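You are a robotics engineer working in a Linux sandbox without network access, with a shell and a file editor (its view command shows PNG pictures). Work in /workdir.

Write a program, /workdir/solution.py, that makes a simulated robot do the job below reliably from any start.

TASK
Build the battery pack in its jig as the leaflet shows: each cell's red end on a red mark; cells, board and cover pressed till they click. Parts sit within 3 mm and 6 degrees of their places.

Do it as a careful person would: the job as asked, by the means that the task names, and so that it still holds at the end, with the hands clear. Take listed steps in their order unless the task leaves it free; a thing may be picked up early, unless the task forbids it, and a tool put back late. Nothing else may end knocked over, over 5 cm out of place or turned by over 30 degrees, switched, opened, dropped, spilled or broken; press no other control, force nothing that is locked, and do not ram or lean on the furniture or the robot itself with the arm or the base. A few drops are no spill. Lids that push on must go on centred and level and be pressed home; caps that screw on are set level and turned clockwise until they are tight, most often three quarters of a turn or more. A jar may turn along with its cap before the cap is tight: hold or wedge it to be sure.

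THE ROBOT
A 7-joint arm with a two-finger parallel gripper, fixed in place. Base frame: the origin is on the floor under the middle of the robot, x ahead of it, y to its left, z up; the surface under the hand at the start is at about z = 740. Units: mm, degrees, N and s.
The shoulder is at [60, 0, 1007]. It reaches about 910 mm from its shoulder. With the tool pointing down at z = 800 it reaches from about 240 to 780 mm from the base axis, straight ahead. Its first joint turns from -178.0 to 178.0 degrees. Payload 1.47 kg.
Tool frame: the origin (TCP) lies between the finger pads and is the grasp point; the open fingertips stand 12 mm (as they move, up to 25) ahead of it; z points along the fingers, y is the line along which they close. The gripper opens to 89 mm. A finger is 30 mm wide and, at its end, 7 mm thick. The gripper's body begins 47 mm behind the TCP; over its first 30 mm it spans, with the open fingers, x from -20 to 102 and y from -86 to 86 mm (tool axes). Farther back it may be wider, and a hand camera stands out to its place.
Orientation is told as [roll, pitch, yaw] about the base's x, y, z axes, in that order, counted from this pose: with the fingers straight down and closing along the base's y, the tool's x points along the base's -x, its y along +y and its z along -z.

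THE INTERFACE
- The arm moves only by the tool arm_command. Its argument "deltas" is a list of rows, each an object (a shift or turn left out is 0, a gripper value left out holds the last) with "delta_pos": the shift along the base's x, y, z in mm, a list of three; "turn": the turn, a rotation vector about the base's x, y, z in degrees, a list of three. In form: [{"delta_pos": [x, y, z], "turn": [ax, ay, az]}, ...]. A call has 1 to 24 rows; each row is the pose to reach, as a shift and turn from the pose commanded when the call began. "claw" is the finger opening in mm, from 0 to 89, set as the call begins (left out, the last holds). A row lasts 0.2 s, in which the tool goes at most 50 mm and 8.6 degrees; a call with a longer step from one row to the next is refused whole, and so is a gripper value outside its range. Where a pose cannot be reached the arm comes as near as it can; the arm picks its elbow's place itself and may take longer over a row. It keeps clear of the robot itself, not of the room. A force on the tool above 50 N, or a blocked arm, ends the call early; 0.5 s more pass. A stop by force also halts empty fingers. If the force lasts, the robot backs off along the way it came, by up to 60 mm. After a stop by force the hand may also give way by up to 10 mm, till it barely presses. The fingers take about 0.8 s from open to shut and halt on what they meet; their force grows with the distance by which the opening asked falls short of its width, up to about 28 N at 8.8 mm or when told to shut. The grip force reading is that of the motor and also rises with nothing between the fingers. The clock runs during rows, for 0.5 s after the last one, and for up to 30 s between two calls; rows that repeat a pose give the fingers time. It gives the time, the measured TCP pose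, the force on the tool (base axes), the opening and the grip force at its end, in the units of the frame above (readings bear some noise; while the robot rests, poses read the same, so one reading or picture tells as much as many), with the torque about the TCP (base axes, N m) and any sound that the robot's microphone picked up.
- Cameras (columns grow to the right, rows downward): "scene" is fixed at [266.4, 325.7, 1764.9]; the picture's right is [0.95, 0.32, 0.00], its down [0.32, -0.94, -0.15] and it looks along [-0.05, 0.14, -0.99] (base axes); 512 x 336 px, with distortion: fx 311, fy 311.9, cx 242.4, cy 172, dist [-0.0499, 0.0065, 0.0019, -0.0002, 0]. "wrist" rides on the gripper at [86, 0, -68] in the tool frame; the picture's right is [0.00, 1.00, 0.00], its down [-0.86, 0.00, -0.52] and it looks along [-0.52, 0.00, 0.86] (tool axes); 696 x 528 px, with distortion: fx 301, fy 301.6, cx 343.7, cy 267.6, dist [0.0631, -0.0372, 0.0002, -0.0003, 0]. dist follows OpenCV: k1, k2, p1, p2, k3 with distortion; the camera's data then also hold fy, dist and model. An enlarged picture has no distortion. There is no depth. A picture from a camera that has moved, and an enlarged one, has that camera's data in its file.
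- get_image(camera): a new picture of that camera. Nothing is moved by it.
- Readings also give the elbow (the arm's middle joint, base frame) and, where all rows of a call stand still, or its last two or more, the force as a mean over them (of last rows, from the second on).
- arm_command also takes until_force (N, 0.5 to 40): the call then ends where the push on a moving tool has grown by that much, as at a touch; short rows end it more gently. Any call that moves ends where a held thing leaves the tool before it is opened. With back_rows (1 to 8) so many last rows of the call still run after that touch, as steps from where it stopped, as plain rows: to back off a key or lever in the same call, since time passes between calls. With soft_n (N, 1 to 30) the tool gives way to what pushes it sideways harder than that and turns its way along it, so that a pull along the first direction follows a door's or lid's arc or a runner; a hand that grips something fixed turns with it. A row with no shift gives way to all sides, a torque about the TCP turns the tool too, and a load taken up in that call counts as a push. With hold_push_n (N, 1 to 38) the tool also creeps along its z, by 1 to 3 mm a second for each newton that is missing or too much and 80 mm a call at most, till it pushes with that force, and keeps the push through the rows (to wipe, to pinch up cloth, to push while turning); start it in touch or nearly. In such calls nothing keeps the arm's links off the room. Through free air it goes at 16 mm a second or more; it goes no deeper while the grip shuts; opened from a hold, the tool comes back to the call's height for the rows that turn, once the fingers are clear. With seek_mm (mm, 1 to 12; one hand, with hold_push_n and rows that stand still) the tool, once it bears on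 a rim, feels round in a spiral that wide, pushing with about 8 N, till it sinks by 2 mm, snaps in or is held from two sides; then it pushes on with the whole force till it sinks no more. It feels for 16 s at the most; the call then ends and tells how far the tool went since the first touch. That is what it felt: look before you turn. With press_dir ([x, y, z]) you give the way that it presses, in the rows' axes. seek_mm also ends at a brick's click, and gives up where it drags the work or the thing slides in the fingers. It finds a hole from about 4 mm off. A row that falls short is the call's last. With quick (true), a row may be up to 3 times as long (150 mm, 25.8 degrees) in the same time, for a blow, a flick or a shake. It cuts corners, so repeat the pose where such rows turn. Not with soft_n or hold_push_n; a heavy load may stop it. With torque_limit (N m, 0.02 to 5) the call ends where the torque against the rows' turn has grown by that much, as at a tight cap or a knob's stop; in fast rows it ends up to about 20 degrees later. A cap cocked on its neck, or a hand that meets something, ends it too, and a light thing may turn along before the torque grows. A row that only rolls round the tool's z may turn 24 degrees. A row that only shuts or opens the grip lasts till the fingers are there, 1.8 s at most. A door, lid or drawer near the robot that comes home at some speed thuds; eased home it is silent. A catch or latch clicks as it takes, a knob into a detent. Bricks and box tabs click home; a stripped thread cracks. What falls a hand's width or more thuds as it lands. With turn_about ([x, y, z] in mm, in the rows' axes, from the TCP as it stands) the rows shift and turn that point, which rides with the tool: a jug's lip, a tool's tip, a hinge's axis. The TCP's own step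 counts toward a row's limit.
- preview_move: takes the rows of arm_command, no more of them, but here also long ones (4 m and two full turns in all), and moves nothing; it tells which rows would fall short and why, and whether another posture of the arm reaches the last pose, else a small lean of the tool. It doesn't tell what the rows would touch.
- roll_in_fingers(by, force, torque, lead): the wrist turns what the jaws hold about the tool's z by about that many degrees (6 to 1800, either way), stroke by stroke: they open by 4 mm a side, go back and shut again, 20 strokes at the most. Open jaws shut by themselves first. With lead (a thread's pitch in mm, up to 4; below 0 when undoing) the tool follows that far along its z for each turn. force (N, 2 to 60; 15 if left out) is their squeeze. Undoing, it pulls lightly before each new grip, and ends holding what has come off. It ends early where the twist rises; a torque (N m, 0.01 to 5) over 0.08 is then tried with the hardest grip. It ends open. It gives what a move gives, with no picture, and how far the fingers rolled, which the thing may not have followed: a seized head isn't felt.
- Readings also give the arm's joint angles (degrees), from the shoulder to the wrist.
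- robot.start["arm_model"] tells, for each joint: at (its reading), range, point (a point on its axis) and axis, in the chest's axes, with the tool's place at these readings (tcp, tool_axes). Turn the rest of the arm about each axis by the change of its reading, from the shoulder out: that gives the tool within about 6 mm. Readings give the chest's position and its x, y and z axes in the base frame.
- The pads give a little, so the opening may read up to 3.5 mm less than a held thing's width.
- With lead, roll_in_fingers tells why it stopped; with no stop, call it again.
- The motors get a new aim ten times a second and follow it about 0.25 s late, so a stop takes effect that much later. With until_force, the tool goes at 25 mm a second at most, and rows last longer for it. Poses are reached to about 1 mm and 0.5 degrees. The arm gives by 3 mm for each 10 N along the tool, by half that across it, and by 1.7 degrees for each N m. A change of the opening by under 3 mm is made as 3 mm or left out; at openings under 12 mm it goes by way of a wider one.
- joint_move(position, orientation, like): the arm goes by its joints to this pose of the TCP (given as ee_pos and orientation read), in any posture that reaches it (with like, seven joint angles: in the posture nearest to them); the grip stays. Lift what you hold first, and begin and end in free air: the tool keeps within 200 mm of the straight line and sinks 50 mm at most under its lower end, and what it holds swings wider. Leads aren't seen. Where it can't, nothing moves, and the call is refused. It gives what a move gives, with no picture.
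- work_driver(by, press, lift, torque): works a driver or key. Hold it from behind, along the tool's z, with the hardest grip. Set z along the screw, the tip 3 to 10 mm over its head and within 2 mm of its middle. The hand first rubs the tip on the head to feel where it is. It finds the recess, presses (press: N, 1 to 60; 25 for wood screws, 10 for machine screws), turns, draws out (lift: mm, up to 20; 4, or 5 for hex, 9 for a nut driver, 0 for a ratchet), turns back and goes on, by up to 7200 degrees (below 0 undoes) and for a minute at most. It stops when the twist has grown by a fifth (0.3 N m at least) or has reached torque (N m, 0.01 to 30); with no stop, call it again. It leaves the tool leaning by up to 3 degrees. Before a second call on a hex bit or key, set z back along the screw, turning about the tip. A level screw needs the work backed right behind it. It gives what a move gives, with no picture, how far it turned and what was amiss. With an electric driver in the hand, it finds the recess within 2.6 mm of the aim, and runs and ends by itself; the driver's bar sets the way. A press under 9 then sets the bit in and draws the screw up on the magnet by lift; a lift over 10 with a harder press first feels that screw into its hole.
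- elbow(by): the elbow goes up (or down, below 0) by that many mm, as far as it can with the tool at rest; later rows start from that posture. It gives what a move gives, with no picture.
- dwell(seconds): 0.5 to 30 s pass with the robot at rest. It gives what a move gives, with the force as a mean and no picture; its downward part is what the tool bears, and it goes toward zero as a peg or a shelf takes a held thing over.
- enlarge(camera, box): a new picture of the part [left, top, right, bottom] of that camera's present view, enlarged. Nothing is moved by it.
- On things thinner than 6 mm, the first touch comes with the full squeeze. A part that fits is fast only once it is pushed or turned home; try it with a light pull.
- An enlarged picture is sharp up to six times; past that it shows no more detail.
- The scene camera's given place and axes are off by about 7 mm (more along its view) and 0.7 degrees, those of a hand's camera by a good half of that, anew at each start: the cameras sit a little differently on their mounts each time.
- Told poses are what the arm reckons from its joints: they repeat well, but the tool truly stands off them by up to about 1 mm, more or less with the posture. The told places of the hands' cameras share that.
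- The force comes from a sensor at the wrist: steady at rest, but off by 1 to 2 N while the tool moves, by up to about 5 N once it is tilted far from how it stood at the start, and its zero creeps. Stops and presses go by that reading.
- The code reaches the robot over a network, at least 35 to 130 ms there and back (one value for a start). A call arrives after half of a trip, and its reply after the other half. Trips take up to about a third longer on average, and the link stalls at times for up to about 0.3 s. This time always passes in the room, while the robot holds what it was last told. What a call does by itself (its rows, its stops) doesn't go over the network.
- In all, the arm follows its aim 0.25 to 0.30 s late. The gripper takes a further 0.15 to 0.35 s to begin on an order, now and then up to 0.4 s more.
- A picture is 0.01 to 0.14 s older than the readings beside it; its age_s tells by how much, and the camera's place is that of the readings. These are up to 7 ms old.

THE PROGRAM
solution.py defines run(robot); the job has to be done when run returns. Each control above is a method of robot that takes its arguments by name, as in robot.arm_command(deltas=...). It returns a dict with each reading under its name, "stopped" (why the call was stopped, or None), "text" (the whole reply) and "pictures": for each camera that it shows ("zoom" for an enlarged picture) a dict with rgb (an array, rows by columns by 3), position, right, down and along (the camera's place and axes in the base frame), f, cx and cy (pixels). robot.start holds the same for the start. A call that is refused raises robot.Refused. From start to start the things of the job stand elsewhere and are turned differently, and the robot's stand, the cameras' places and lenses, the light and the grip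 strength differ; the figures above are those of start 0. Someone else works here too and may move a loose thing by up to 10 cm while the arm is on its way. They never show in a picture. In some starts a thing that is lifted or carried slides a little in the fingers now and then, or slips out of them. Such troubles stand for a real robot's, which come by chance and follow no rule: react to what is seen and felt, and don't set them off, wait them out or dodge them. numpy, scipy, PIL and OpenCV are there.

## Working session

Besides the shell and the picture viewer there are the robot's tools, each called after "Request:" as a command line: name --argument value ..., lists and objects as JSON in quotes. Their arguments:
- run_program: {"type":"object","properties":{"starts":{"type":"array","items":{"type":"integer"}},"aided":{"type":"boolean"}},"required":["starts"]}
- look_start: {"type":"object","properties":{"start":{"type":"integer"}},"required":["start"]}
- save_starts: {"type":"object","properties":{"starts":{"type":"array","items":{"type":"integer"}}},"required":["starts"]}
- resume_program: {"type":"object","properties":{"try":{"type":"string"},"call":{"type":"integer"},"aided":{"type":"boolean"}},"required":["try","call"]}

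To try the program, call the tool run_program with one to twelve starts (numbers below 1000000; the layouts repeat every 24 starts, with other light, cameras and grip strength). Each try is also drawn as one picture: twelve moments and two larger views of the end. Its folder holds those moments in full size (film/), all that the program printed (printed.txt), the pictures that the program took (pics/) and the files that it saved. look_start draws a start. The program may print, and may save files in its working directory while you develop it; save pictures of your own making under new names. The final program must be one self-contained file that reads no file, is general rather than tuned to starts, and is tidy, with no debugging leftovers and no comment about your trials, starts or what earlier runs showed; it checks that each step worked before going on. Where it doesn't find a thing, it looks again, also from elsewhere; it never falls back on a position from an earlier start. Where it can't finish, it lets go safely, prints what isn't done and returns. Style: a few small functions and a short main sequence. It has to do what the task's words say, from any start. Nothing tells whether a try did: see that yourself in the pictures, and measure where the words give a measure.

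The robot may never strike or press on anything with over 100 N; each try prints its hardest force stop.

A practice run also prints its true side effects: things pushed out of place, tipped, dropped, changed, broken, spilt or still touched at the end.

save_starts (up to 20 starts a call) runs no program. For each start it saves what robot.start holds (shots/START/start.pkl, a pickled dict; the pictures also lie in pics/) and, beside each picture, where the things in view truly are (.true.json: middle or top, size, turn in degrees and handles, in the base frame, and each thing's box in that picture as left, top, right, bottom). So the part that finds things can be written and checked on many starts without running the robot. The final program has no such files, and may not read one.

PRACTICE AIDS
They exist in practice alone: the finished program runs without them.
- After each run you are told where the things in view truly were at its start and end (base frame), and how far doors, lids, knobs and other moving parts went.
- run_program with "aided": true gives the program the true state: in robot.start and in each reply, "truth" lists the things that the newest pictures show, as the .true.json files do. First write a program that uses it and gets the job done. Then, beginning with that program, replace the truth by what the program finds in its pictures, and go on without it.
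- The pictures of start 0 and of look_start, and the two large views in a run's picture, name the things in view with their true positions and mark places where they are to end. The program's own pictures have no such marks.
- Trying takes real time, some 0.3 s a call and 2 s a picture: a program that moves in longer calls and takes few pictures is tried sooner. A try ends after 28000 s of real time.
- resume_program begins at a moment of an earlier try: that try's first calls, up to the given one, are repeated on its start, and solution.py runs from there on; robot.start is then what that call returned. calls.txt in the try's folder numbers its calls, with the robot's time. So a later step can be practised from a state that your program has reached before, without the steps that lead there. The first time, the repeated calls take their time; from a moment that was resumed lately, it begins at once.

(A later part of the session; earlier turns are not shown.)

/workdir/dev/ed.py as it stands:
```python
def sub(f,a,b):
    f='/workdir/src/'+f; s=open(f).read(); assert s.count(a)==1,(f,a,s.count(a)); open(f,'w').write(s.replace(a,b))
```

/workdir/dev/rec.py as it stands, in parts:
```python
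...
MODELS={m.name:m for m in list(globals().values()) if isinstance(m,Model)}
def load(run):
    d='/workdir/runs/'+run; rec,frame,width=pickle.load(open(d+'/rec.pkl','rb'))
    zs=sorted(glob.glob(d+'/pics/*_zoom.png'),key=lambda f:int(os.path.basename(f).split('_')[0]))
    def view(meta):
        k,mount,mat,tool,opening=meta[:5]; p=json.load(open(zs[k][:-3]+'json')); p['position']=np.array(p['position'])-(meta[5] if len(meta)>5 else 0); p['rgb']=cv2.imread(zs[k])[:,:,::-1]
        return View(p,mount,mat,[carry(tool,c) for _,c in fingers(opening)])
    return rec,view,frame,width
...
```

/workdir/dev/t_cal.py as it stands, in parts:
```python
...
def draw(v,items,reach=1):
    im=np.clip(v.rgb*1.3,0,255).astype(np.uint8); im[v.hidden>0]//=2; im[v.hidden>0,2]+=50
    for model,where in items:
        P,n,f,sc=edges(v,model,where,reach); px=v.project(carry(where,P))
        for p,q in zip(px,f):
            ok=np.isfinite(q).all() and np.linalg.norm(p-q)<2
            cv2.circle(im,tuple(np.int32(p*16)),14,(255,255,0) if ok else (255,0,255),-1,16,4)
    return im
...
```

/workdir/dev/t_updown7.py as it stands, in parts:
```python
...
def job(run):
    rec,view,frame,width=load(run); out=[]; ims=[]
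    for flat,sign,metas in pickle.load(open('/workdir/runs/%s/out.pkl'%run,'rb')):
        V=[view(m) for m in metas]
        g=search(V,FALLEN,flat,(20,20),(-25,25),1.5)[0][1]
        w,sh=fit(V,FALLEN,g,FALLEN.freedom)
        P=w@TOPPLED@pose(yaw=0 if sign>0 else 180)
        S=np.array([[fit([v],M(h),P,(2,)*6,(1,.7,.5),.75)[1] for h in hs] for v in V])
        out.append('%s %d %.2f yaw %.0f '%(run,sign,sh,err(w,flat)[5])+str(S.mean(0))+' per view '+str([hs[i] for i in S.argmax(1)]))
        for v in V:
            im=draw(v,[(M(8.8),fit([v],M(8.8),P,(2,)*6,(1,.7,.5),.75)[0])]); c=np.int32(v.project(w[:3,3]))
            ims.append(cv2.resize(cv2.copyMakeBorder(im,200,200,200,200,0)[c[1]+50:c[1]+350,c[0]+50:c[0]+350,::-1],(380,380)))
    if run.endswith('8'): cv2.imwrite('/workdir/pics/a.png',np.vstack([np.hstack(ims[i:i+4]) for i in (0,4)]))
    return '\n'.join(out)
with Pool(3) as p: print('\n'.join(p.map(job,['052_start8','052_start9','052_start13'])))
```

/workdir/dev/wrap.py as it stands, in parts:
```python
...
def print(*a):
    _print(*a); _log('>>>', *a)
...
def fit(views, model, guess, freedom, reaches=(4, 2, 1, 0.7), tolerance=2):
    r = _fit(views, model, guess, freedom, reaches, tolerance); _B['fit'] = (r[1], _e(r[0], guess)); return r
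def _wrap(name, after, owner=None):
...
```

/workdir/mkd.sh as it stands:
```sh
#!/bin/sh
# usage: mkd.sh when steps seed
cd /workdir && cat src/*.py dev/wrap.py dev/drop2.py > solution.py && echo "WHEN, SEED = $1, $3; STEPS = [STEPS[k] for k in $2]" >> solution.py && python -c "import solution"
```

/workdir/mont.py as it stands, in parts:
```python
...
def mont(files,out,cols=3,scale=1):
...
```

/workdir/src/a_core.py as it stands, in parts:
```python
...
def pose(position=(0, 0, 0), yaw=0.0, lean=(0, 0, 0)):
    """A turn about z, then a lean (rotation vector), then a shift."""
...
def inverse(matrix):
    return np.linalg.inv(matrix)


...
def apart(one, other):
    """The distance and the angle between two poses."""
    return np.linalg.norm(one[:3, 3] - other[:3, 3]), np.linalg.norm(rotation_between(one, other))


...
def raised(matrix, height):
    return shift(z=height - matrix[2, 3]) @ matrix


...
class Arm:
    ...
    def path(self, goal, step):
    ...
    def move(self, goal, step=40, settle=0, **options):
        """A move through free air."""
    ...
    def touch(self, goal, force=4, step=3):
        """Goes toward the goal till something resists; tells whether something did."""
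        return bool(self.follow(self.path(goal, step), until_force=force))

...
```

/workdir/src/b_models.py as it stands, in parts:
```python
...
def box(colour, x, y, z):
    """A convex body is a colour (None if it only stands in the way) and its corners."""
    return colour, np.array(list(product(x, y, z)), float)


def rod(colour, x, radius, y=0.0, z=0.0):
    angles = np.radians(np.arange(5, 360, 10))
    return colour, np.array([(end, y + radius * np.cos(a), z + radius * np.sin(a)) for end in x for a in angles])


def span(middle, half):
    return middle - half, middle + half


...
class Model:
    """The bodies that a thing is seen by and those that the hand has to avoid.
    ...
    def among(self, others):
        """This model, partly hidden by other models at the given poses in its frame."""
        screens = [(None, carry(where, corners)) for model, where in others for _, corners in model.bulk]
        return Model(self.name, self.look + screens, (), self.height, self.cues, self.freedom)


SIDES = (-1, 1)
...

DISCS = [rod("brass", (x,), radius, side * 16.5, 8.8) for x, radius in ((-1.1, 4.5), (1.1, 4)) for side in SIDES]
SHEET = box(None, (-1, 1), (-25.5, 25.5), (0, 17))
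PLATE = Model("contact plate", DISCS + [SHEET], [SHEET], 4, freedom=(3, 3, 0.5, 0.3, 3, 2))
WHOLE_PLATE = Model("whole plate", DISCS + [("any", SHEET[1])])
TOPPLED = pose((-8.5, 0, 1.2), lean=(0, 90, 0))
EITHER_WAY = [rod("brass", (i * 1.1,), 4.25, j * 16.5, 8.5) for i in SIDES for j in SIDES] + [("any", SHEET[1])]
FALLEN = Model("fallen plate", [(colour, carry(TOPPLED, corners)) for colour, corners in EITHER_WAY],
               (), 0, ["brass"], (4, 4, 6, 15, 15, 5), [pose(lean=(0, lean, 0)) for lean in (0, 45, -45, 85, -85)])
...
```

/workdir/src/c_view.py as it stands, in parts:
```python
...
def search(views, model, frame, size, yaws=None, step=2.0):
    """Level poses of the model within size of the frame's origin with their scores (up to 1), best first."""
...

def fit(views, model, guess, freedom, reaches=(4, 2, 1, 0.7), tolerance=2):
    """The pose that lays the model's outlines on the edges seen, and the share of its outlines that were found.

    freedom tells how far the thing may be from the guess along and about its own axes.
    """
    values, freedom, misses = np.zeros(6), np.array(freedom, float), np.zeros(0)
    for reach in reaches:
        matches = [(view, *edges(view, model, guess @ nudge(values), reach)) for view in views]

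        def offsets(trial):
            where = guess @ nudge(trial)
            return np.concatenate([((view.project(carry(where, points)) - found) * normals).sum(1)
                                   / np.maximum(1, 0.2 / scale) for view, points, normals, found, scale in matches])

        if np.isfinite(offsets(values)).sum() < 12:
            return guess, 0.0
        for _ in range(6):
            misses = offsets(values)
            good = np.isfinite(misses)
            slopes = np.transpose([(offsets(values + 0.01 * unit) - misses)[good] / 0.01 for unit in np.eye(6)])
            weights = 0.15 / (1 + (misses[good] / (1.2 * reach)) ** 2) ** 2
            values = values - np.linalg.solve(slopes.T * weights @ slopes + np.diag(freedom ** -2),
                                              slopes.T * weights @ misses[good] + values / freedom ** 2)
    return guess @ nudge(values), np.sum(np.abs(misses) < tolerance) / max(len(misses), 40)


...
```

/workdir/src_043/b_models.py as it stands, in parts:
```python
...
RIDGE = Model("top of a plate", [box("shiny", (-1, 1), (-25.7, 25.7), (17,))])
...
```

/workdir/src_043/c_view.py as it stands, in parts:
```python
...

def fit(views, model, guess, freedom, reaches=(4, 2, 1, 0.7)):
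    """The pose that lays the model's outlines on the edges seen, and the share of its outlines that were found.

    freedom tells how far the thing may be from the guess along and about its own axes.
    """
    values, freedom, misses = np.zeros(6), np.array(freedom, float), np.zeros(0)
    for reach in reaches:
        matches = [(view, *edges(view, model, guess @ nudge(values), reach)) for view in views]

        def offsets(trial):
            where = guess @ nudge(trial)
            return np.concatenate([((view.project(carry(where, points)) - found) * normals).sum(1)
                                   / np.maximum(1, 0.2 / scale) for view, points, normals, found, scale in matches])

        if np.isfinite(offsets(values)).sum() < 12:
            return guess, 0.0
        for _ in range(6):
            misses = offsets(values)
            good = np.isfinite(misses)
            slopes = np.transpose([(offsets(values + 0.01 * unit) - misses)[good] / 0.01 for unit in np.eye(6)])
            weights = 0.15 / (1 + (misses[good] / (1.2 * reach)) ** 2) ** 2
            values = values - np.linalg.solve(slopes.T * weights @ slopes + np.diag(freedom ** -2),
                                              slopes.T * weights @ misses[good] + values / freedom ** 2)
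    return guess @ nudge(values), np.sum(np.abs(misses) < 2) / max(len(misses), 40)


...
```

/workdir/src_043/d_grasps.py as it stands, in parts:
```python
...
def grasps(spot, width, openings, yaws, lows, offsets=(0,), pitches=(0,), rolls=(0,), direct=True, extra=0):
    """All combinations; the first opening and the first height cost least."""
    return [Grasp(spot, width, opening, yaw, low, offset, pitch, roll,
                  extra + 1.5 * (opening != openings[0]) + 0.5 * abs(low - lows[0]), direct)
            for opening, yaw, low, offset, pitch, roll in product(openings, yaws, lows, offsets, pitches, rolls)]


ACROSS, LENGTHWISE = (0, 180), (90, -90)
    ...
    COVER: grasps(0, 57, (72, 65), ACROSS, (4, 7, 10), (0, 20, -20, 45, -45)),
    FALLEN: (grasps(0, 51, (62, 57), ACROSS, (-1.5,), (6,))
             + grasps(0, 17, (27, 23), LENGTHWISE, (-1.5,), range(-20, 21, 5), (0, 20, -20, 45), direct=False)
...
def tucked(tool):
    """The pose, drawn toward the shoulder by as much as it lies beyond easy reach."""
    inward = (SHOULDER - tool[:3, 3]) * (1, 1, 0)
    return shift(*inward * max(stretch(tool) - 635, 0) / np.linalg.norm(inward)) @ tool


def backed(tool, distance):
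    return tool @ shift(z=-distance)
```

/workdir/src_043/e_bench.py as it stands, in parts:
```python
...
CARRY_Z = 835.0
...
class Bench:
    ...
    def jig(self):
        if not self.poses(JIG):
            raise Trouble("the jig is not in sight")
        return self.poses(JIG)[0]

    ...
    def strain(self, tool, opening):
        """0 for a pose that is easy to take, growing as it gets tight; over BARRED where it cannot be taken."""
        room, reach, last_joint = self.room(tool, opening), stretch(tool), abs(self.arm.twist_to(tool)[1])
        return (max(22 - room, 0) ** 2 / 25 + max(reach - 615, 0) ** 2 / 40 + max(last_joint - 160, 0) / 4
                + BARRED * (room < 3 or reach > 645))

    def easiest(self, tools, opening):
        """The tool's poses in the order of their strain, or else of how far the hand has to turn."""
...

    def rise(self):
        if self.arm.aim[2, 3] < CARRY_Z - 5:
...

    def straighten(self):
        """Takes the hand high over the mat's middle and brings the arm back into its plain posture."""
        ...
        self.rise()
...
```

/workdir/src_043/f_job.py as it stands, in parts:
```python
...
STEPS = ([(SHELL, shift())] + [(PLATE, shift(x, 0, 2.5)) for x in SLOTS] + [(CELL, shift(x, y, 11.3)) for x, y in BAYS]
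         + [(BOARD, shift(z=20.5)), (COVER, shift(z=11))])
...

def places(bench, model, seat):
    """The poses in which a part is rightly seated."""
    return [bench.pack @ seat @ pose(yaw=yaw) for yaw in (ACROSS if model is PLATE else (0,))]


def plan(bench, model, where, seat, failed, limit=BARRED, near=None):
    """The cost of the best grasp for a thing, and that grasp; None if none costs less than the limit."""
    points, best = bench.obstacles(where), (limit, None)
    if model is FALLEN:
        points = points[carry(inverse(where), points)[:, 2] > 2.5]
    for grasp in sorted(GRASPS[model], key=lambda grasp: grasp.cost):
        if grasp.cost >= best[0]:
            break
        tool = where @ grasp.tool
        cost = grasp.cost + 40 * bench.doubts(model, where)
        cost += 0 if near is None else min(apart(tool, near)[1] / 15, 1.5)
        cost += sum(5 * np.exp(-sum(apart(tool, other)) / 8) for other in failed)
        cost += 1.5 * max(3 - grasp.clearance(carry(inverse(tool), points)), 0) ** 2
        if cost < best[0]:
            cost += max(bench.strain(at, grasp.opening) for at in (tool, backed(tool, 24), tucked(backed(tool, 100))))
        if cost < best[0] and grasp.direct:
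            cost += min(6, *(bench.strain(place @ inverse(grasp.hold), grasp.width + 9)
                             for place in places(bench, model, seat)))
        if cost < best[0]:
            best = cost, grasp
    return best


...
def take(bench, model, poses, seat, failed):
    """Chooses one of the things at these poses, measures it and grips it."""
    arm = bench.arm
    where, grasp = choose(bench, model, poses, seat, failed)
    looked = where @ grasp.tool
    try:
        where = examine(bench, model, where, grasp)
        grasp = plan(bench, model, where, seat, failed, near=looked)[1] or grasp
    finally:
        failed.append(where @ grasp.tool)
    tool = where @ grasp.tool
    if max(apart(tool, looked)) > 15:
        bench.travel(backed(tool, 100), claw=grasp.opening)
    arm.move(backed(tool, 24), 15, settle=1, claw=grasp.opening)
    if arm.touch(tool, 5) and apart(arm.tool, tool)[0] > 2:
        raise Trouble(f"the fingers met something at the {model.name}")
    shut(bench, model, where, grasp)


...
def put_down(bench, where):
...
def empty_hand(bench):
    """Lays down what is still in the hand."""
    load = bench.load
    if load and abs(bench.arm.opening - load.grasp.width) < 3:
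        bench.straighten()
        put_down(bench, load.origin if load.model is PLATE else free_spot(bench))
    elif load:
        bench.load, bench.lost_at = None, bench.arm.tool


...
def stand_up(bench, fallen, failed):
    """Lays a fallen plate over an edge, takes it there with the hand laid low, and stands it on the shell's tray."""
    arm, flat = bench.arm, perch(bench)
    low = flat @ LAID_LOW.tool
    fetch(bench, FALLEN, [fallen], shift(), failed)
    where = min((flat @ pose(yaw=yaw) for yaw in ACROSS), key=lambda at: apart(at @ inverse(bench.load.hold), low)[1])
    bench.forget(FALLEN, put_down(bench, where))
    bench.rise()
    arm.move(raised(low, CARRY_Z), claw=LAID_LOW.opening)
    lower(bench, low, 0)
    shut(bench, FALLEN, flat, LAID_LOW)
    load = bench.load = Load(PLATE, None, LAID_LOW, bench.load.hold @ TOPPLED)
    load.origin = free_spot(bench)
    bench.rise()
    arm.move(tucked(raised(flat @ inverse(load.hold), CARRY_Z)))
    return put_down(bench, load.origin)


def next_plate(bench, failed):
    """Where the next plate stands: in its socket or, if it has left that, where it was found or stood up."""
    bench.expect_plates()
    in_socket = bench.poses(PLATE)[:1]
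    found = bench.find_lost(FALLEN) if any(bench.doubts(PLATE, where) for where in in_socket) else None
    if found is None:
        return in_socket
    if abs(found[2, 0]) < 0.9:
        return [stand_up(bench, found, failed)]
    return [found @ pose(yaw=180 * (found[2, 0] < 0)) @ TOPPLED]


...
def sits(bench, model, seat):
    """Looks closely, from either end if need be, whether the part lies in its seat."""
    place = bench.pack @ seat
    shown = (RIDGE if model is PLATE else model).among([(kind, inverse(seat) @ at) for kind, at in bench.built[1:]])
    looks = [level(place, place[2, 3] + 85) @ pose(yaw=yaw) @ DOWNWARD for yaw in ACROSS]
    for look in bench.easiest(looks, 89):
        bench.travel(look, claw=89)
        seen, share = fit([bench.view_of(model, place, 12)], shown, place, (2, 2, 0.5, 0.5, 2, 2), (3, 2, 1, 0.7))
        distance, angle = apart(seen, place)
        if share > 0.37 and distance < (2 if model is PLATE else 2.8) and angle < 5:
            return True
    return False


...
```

View /workdir/pics/a.png

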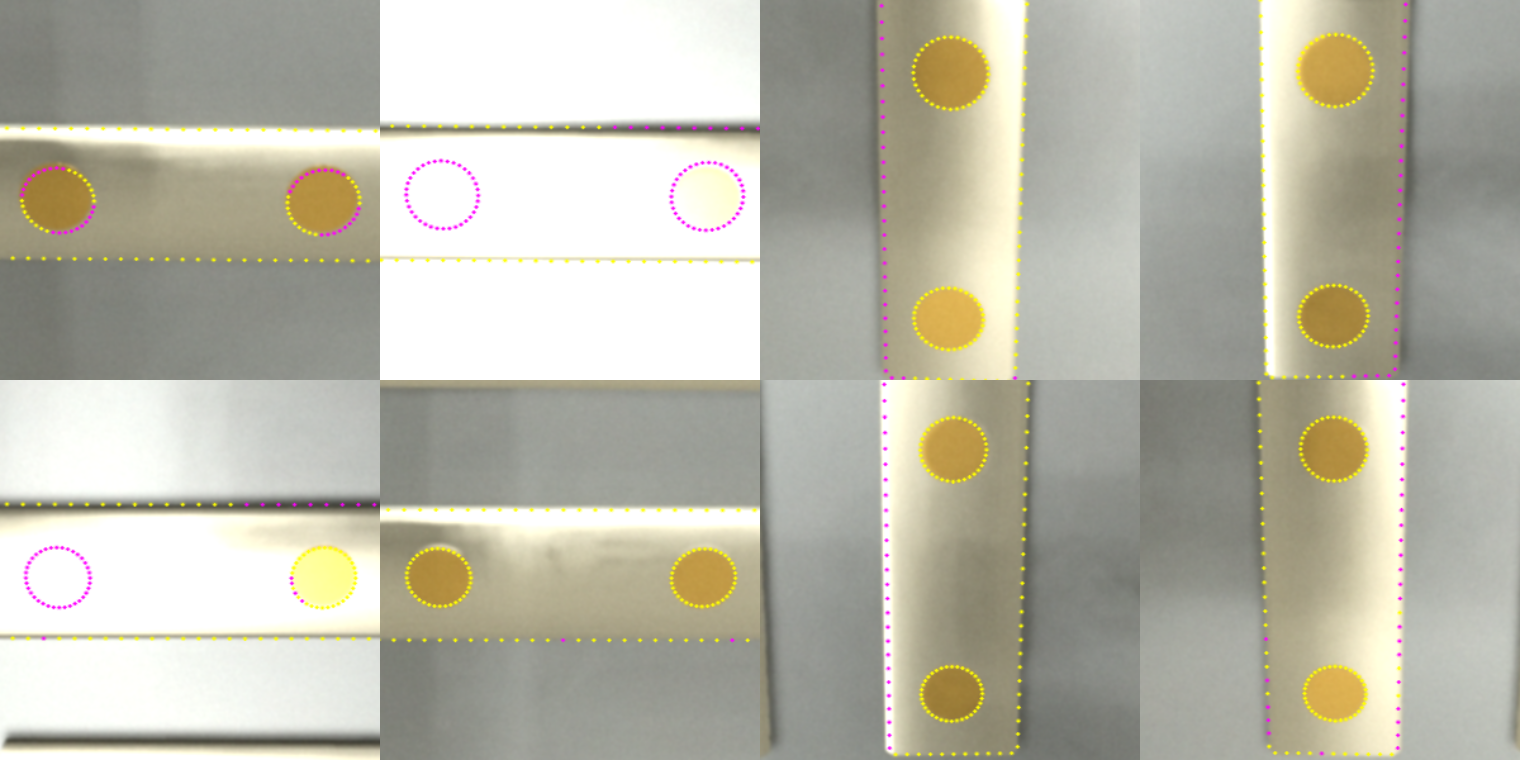

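```bash
cd /workdir/dev; cat > t_updown8.py <<'EOF'
from rec import *
from multiprocessing import Pool
def M(H,L): return Model('p',[rod("brass",(-1.1,),4.5,j*16.5,8.5) for j in SIDES]+[rod("brass",(1.1,),4,j*16.5,8.5) for j in SIDES]+[box("any",(-1,1),span(0,L/2),span(8.5,H/2))])
def job(run):
    rec,view,frame,width=load(run); out=[]; ims=[]
    for flat,sign,metas in pickle.load(open('/workdir/runs/%s/out.pkl'%run,'rb')):
        V=[view(m) for m in metas]
        g=search(V,FALLEN,flat,(20,20),(-25,25),1.5)[0][1]
        w,sh=fit(V,FALLEN,g,FALLEN.freedom)
        P=w@TOPPLED@pose(yaw=0 if sign>0 else 180)
        out.append([[np.mean([fit([v],M(H,L),P,(2,)*6,(1,.7,.5),.75)[1] for v in V]) for H in (17,17.2,17.4,17.6,17.8)] for L in (51,51.4,51.8)])
    return np.mean(out,axis=0)
with Pool(3) as p: print(np.mean(p.map(job,['052_start8','052_start9','052_start13']),axis=0))
EOF
python t_updown8.py
```

```text
[[0.64 0.7  0.69 0.64 0.55]
 [0.7  0.77 0.76 0.71 0.61]
 [0.67 0.76 0.74 0.7  0.61]]
```

```bash
cd /workdir/dev; python - <<'EOF'
from ed import sub
sub('c_view.py','reaches=(4, 2, 1, 0.7), tolerance=2):','reaches=(4, 2, 1, 0.7)):')
sub('c_view.py','np.sum(np.abs(misses) < tolerance) /','np.sum(np.abs(misses) < 2) /')
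sub('b_models.py','''DISCS = [rod("brass", (x,), radius, side * 16.5, 8.8) for x, radius in ((-1.1, 4.5), (1.1, 4)) for side in SIDES]
SHEET = box(None, (-1, 1), (-25.5, 25.5), (0, 17))
PLATE = Model("contact plate", DISCS + [SHEET], [SHEET], 4, freedom=(3, 3, 0.5, 0.3, 3, 2))
WHOLE_PLATE = Model("whole plate", DISCS + [("any", SHEET[1])])
TOPPLED = pose((-8.5, 0, 1.2), lean=(0, 90, 0))
EITHER_WAY = [rod("brass", (i * 1.1,), 4.25, j * 16.5, 8.5) for i in SIDES for j in SIDES] + [("any", SHEET[1])]
''','''DISCS = [rod("brass", (x,), radius, side * 16.5, 8.7) for x, radius in ((-1.1, 4.5), (1.1, 4)) for side in SIDES]
SHEET = box(None, (-1, 1), (-25.7, 25.7), (0, 17.4))
PLATE = Model("contact plate", DISCS + [SHEET], [SHEET], 4, freedom=(3, 3, 0.5, 0.3, 3, 2))
TOPPLED = pose((-8.7, 0, 1.2), lean=(0, 90, 0))
EITHER_WAY = [rod("brass", (i * 1.1,), 4.25, j * 16.5, 8.7) for i in SIDES for j in SIDES] + [("any", SHEET[1])]
''')
sub('d_grasps.py','''    FALLEN: (grasps(0, 51, (62, 57), ACROSS, (-1.5,), (6,))''','''    FALLEN: (grasps(0, 51, (62, 57), (0,), (-1.5,), (6,))''')
sub('f_job.py','''def places(bench, model, seat):
    """The poses in which a part is rightly seated."""
    return [bench.pack @ seat @ pose(yaw=yaw) for yaw in (ACROSS if model is PLATE else (0,))]


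''','')
sub('f_job.py','''            cost += min(6, *(bench.strain(place @ inverse(grasp.hold), grasp.width + 9)
                             for place in places(bench, model, seat)))
''','''            cost += min(6, bench.strain(bench.pack @ seat @ inverse(grasp.hold), grasp.width + 9))
''')
sub('f_job.py','''    if arm.touch(tool, 5) and apart(arm.tool, tool)[0] > 2:
''','''    if arm.touch(backed(tool, -3 * (model is FALLEN)), 3 if model is FALLEN else 5) and (inverse(tool) @ arm.tool)[2, 3] < -2:
''')
sub('f_job.py','''    bench.rise()
    arm.move(tucked(raised(flat @ inverse(load.hold), CARRY_Z)))
    return put_down(bench, load.origin)
''','''    bench.straighten()
    return put_down(bench, load.origin)
''')
sub('f_job.py','''    if abs(found[2, 0]) < 0.9:
        return [stand_up(bench, found, failed)]
    return [found @ pose(yaw=180 * (found[2, 0] < 0)) @ TOPPLED]
''','''
    def likeness(turns):
        """The size of its discs tells a plate's face; its top is taken to be where the least turn puts it."""
        where = found @ pose(yaw=turns[0]) @ TOPPLED @ pose(yaw=turns[1])
        share = np.mean([fit([view], PLATE, where, (2,) * 6, (1, 0.7))[1] for view in bench.glimpses[FALLEN]])
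        return share + (where[:3, 1] @ bench.jig[:3, 1] + 2 * where[2, 2]) / 50

    end, face = (pose(yaw=yaw) for yaw in max(product(ACROSS, ACROSS), key=likeness))
    return [(stand_up(bench, found @ end, failed) if abs(found[2, 0]) < 0.9 else found @ end @ TOPPLED) @ face]
''')
sub('f_job.py','''    load = bench.load
    goals = [place @ inverse(load.hold) for place in places(bench, load.model, seat)]
    place = bench.easiest(goals, load.grasp.width + 9)[0] @ load.hold
''','''    load, place = bench.load, bench.pack @ seat
''')
sub('f_job.py','''    shown = (RIDGE if model is PLATE else model).among(''','''    shown = model.among(''')
sub('f_job.py','''        if share > 0.37 and distance < (2 if model is PLATE else 2.8) and angle < 5:''','''        if share > (0.75 if model is PLATE else 0.37) and distance < 2.8 and angle < 5:''')
EOF
cd ..; sed -i 's/, tolerance=2):/):/; s/reaches, tolerance)/reaches)/' dev/wrap.py; sed -i 's/place = min(places(bench, load.model, seat), key=.*/place = bench.pack @ seat/' dev/drop2.py; grep -n "places(" dev/*.py src/*.py; ./mk.sh; cd dev; cat > t_face2.py <<'EOF'
from rec import *
import glob,os
from multiprocessing import Pool
def job(run):
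    run=os.path.basename(run); rec,view,frame,width=load(run); out=[]
    last={}
    for r in rec:
        if r['by'] in('<listcomp>','locate') and r['name']=='fallen plate' and r['reaches'][-1]==0.7 and r['result'][1]>.5 and len(r['views'])==5:
            if r['n'] not in last or r['by']=='locate' or r['result'][1]>last[r['n']]['result'][1]: last[r['n']]=r
    for n,r in last.items():
        V=[view(m) for m in r['views']][:3]; place=r['result'][0]; s='%s %d'%(run[4:],n)
        w,sh=fit(V,FALLEN,place,FALLEN.freedom,(5,3,2,1))
        R=[np.mean([fit([v],PLATE,w@pose(yaw=e)@TOPPLED@pose(yaw=f),(2,)*6,(1,.7))[1] for v in V]) for e in ACROSS for f in ACROSS]
        out.append(s+' %.2f '%sh+str(np.array(R)))
    return ' | '.join(out)
def job2(run):
    run=os.path.basename(run); out=[]
    try: rec,view,frame,width=load(run)
    except: return []
    for r in rec:
        if r['by']=='sits' and r['name']=='top of a plate':
            v=[view(m) for m in r['views']]; place=r['guess']; built=[(MODELS[n],s) for n,s in r['built']]; seat=STEPS[len(built)][1]
            shown=PLATE.among([(kind,inverse(seat)@at) for kind,at in built[1:]])
            F=[fit(v,shown,place@pose(yaw=y),(2,2,.5,.5,2,2),(3,2,1,.7)) for y in ACROSS]
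            out.append((run,r['n'],r['result'][1],F[0][1],F[1][1],apart(F[0][0],place)[0]))
    return out
with Pool(8) as p:
    print('\n'.join(p.map(job,sorted(glob.glob('/workdir/runs/043_start*')))))
    A=sum(p.map(job2,sorted(glob.glob('/workdir/runs/0[234]*_start*'))),[])
    good=[a for a in A if a[2]>.37]; print(len(A),len(good),'max dist',max(a[5] for a in good if a[3]>.75))
    print([(a[0],a[1],round(a[3],2),round(a[4],2)) for a in good if a[3]<.9])
    print('wrong face',np.percentile([a[4] for a in good if a[3]>.9],[0,50,90,100]))
    print([(a[0],a[1],round(a[3],2)) for a in A if a[2]<=.37 and a[3]>.3])
EOF
python t_face2.py
```

```text
dev/drop.py:19:            place = min(places(bench, model, seat), key=lambda at: bench.strain(at @ inverse(hold), 60))
start13 214 0.86 [0.57 1.   0.56 1.  ] | start13 287 0.84 [0.56 1.   0.56 1.  ] | start13 353 0.87 [0.55 1.   0.55 1.  ] | start13 414 0.90 [0.56 1.   0.56 1.  ] | start13 571 0.84 [0.53 1.   0.52 1.  ] | start13 650 0.72 [0.74 0.55 0.74 0.55]
start20 164 0.88 [0.57 1.   0.57 1.  ] | start20 324 0.81 [0.45 0.67 0.45 0.67] | start20 516 0.77 [0.4  0.67 0.4  0.67]
start22 173 0.89 [0.62 1.   0.62 1.  ] | start22 328 0.85 [0.63 1.   0.63 1.  ] | start22 391 0.85 [0.68 1.   0.69 1.  ] | start22 456 0.87 [0.56 1.   0.56 1.  ] | start22 516 0.88 [0.66 1.   0.64 1.  ] | start22 576 0.87 [0.6  1.   0.61 1.  ] | start22 636 0.87 [0.62 1.   0.62 1.  ] | start22 694 0.86 [0.58 0.83 0.56 0.83]
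start4 168 0.71 [1.   0.56 1.   0.55] | start4 234 0.77 [1.   0.6  1.   0.58] | start4 309 0.65 [0.73 0.48 0.73 0.46] | start4 368 0.72 [0.69 0.51 0.69 0.52] | start4 432 0.65 [0.69 0.51 0.68 0.51] | start4 491 0.65 [0.7  0.51 0.7  0.51] | start4 642 0.83 [0.56 0.83 0.55 0.83]
start7 164 0.80 [0.47 0.67 0.46 0.67] | start7 341 0.77 [0.46 0.67 0.46 0.67] | start7 492 0.94 [0.66 1.   0.65 1.  ]
start9 164 0.78 [0.44 0.67 0.44 0.67] | start9 327 0.88 [0.62 1.   0.61 1.  ] | start9 482 0.73 [0.72 0.54 0.73 0.54] | start9 619 0.74 [0.79 0.43 0.8  0.43] | start9 730 0.74 [0.83 0.41 0.83 0.41] | start9 914 0.80 [0.6  0.82 0.6  0.81]
602 197 max dist 1.4754370204597076
[('022_start1', 60, np.float64(0.67), np.float64(1.0)), ('022_start3', 80, np.float64(0.72), np.float64(1.0)), ('022_start4', 65, np.float64(0.71), np.float64(1.0)), ('022_start4', 85, np.float64(0.69), np.float64(1.0)), ('023_start10', 60, np.float64(0.68), np.float64(1.0)), ('023_start6', 80, np.float64(0.67), np.float64(1.0)), ('023_start7', 60, np.float64(0.69), np.float64(1.0)), ('025_start20', 442, np.float64(0.71), np.float64(1.0)), ('026_start18', 107, np.float64(0.68), np.float64(1.0)), ('026_start20', 575, np.float64(0.71), np.float64(1.0)), ('026_start23', 96, 0.0, 0.0), ('026_start23', 109, 0.0, 0.0), ('026_start23', 122, 0.0, 0.0), ('029_start19', 92, np.float64(0.67), np.float64(1.0)), ('029_start21', 104, np.float64(0.69), np.float64(1.0)), ('029_start23', 90, np.float64(0.67), np.float64(1.0)), ('029_start25', 92, np.float64(0.67), np.float64(1.0)), ('029_start27', 92, np.float64(0.61), np.float64(1.0)), ('034_start49', 105, np.float64(0.68), np.float64(1.0)), ('034_start52', 90, np.float64(0.72), np.float64(1.0)), ('034_start54', 92, np.float64(0.71), np.float64(1.0)), ('034_start58', 90, np.float64(0.68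), np.float64(1.0)), ('035_start3', 476, np.float64(0.62), np.float64(1.0)), ('035_start3', 997, np.float64(0.62), np.float64(1.0)), ('035_start7', 558, np.float64(0.67), np.float64(1.0)), ('043_start13', 104, np.float64(0.51), np.float64(0.51)), ('043_start13', 108, np.float64(0.5), np.float64(0.51)), ('043_start13', 468, np.float64(0.74), np.float64(1.0)), ('043_start20', 227, np.float64(0.65), np.float64(1.0)), ('043_start20', 387, np.float64(0.6), np.float64(1.0)), ('043_start20', 564, np.float64(0.72), np.float64(1.0)), ('043_start7', 389, np.float64(0.69), np.float64(1.0)), ('043_start7', 556, np.float64(0.67), np.float64(1.0)), ('043_start9', 799, np.float64(0.69), np.float64(1.0))]
wrong face [0.54 0.68 0.72 0.75]
[]
```

```bash
cd /workdir/dev; grep -E "sits|Trouble|built|Not done" ../runs/026_start23/log.txt | head -12 | cut -c1-150; python - <<'EOF'
from rec import *
rec,view,frame,width=load('026_start23'); ims=[]
for r in rec:
    if r['by']=='sits' and r['n'] in (96,109,122): ims.append(tag(draw(view(r['views'][0]),[(PLATE,r['guess'])]),r['n']))
mont(ims,'/workdir/pics/a.png',3,.7)
EOF
```

```text
   64 #40 sits True shell share 0.91 [-0.3  0.2  0.5 -0.1  0.1  0.1]
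   85 #53 >>> Trouble: TEST DROP at 0.74
  106 #64 sits False contact plate share 0.00 [0. 0. 0. 0. 0. 0.]
  115 #69 >>> Trouble: the contact plate is not where it was seen
  136 #81 sits False contact plate share 0.00 [ 0. -0.  0.  0. -0.  0.]
  148 #88 >>> Trouble: there is no place to stand a plate up
  161 #96 sits True contact plate share 0.37 [-2.3 -0.1  0.1  0.  -0.7  0.1]
  169 #101 sits False contact plate share 0.00 [ 0.  0.  0. -0.  0. -0.]
  169 #101 >>> Trouble: the contact plate is not seen in its seat
  183 #109 sits True contact plate share 0.46 [-2.2 -0.   0.1  0.  -0.7  0.1]
  191 #114 sits False contact plate share 0.00 [ 0.  0.  0. -0. -0. -0.]
  191 #114 >>> Trouble: the contact plate is not seen in its seat
```

View /workdir/pics/a.png

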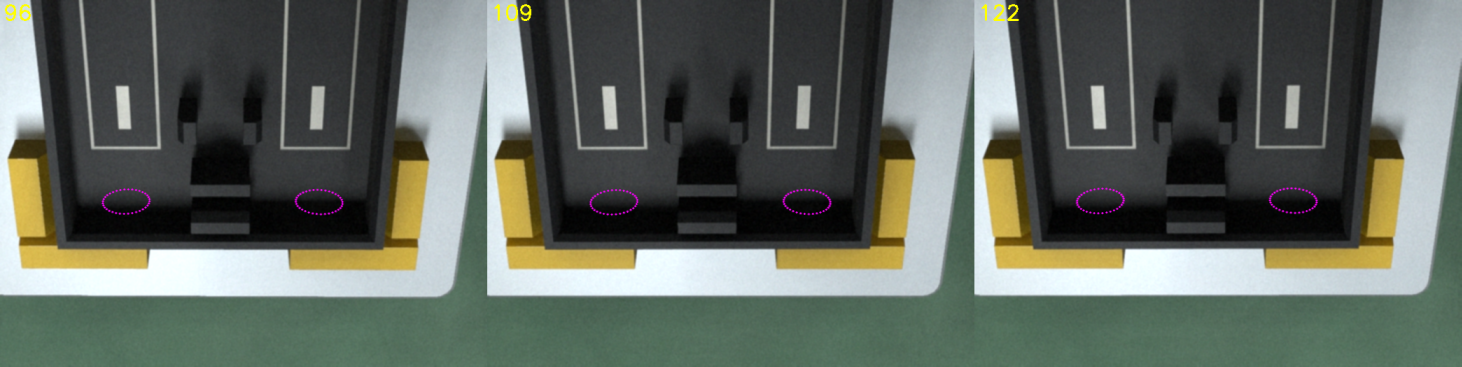

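```bash
cd /workdir/dev; python - <<'EOF'
from ed import sub
sub('f_job.py','''backed(tool, -3 * (model is FALLEN)), 3 if model is FALLEN else 5) and''','''backed(tool, -3 * (model is FALLEN)), 5) and''')
sub('f_job.py','0.75 if model is PLATE','0.8 if model is PLATE')
EOF
cd ..; ./mkd.sh "(1,2,3)" "(0,1,2,3,4)" 2; cat dev/sum.py
```

```text
import sys,glob,re
for d in sorted(glob.glob('/workdir/runs/%s*'%sys.argv[1]),key=lambda d:int(d.split('start')[1])):
    L=open(d+'/log.txt').read().split('\n'); out=[]; prev=''
    for l in L:
        l=re.sub(r'\s+',' ',l).strip()
        m=re.search(r'touch True tool-goal \[ ?(\S+) +(\S+) +(\S+) ?\]',l)
        if 'Trouble' in l or 'SLID' in l or 'Not done' in l or 'thud' in l or ('HEARD/STOP' in l and 'snap' not in l and 'left the' not in l) or ('sits False' in l and 'inspect' not in prev): out.append(l[:int(sys.argv[2]) if len(sys.argv)>2 else 130])
        elif m and float(m.group(3))>(8.5 if "hold" not in prev else 4.5): out.append('blk%s:%s'%(l.split()[1],m.group(3)))
        prev=l
    t=[l for l in L if l.strip()][-1].split()
    print('==',d.split('/')[-1],'BUILT' if 'is built' in ''.join(L) else 'FAILED',t[0],t[1],'stage',''.join(L).count('STAGE'),' '.join(o for o in out if o.startswith('blk')))
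    for o in [o for o in out if not o.startswith('blk')][:14]: print('    ',o)
```

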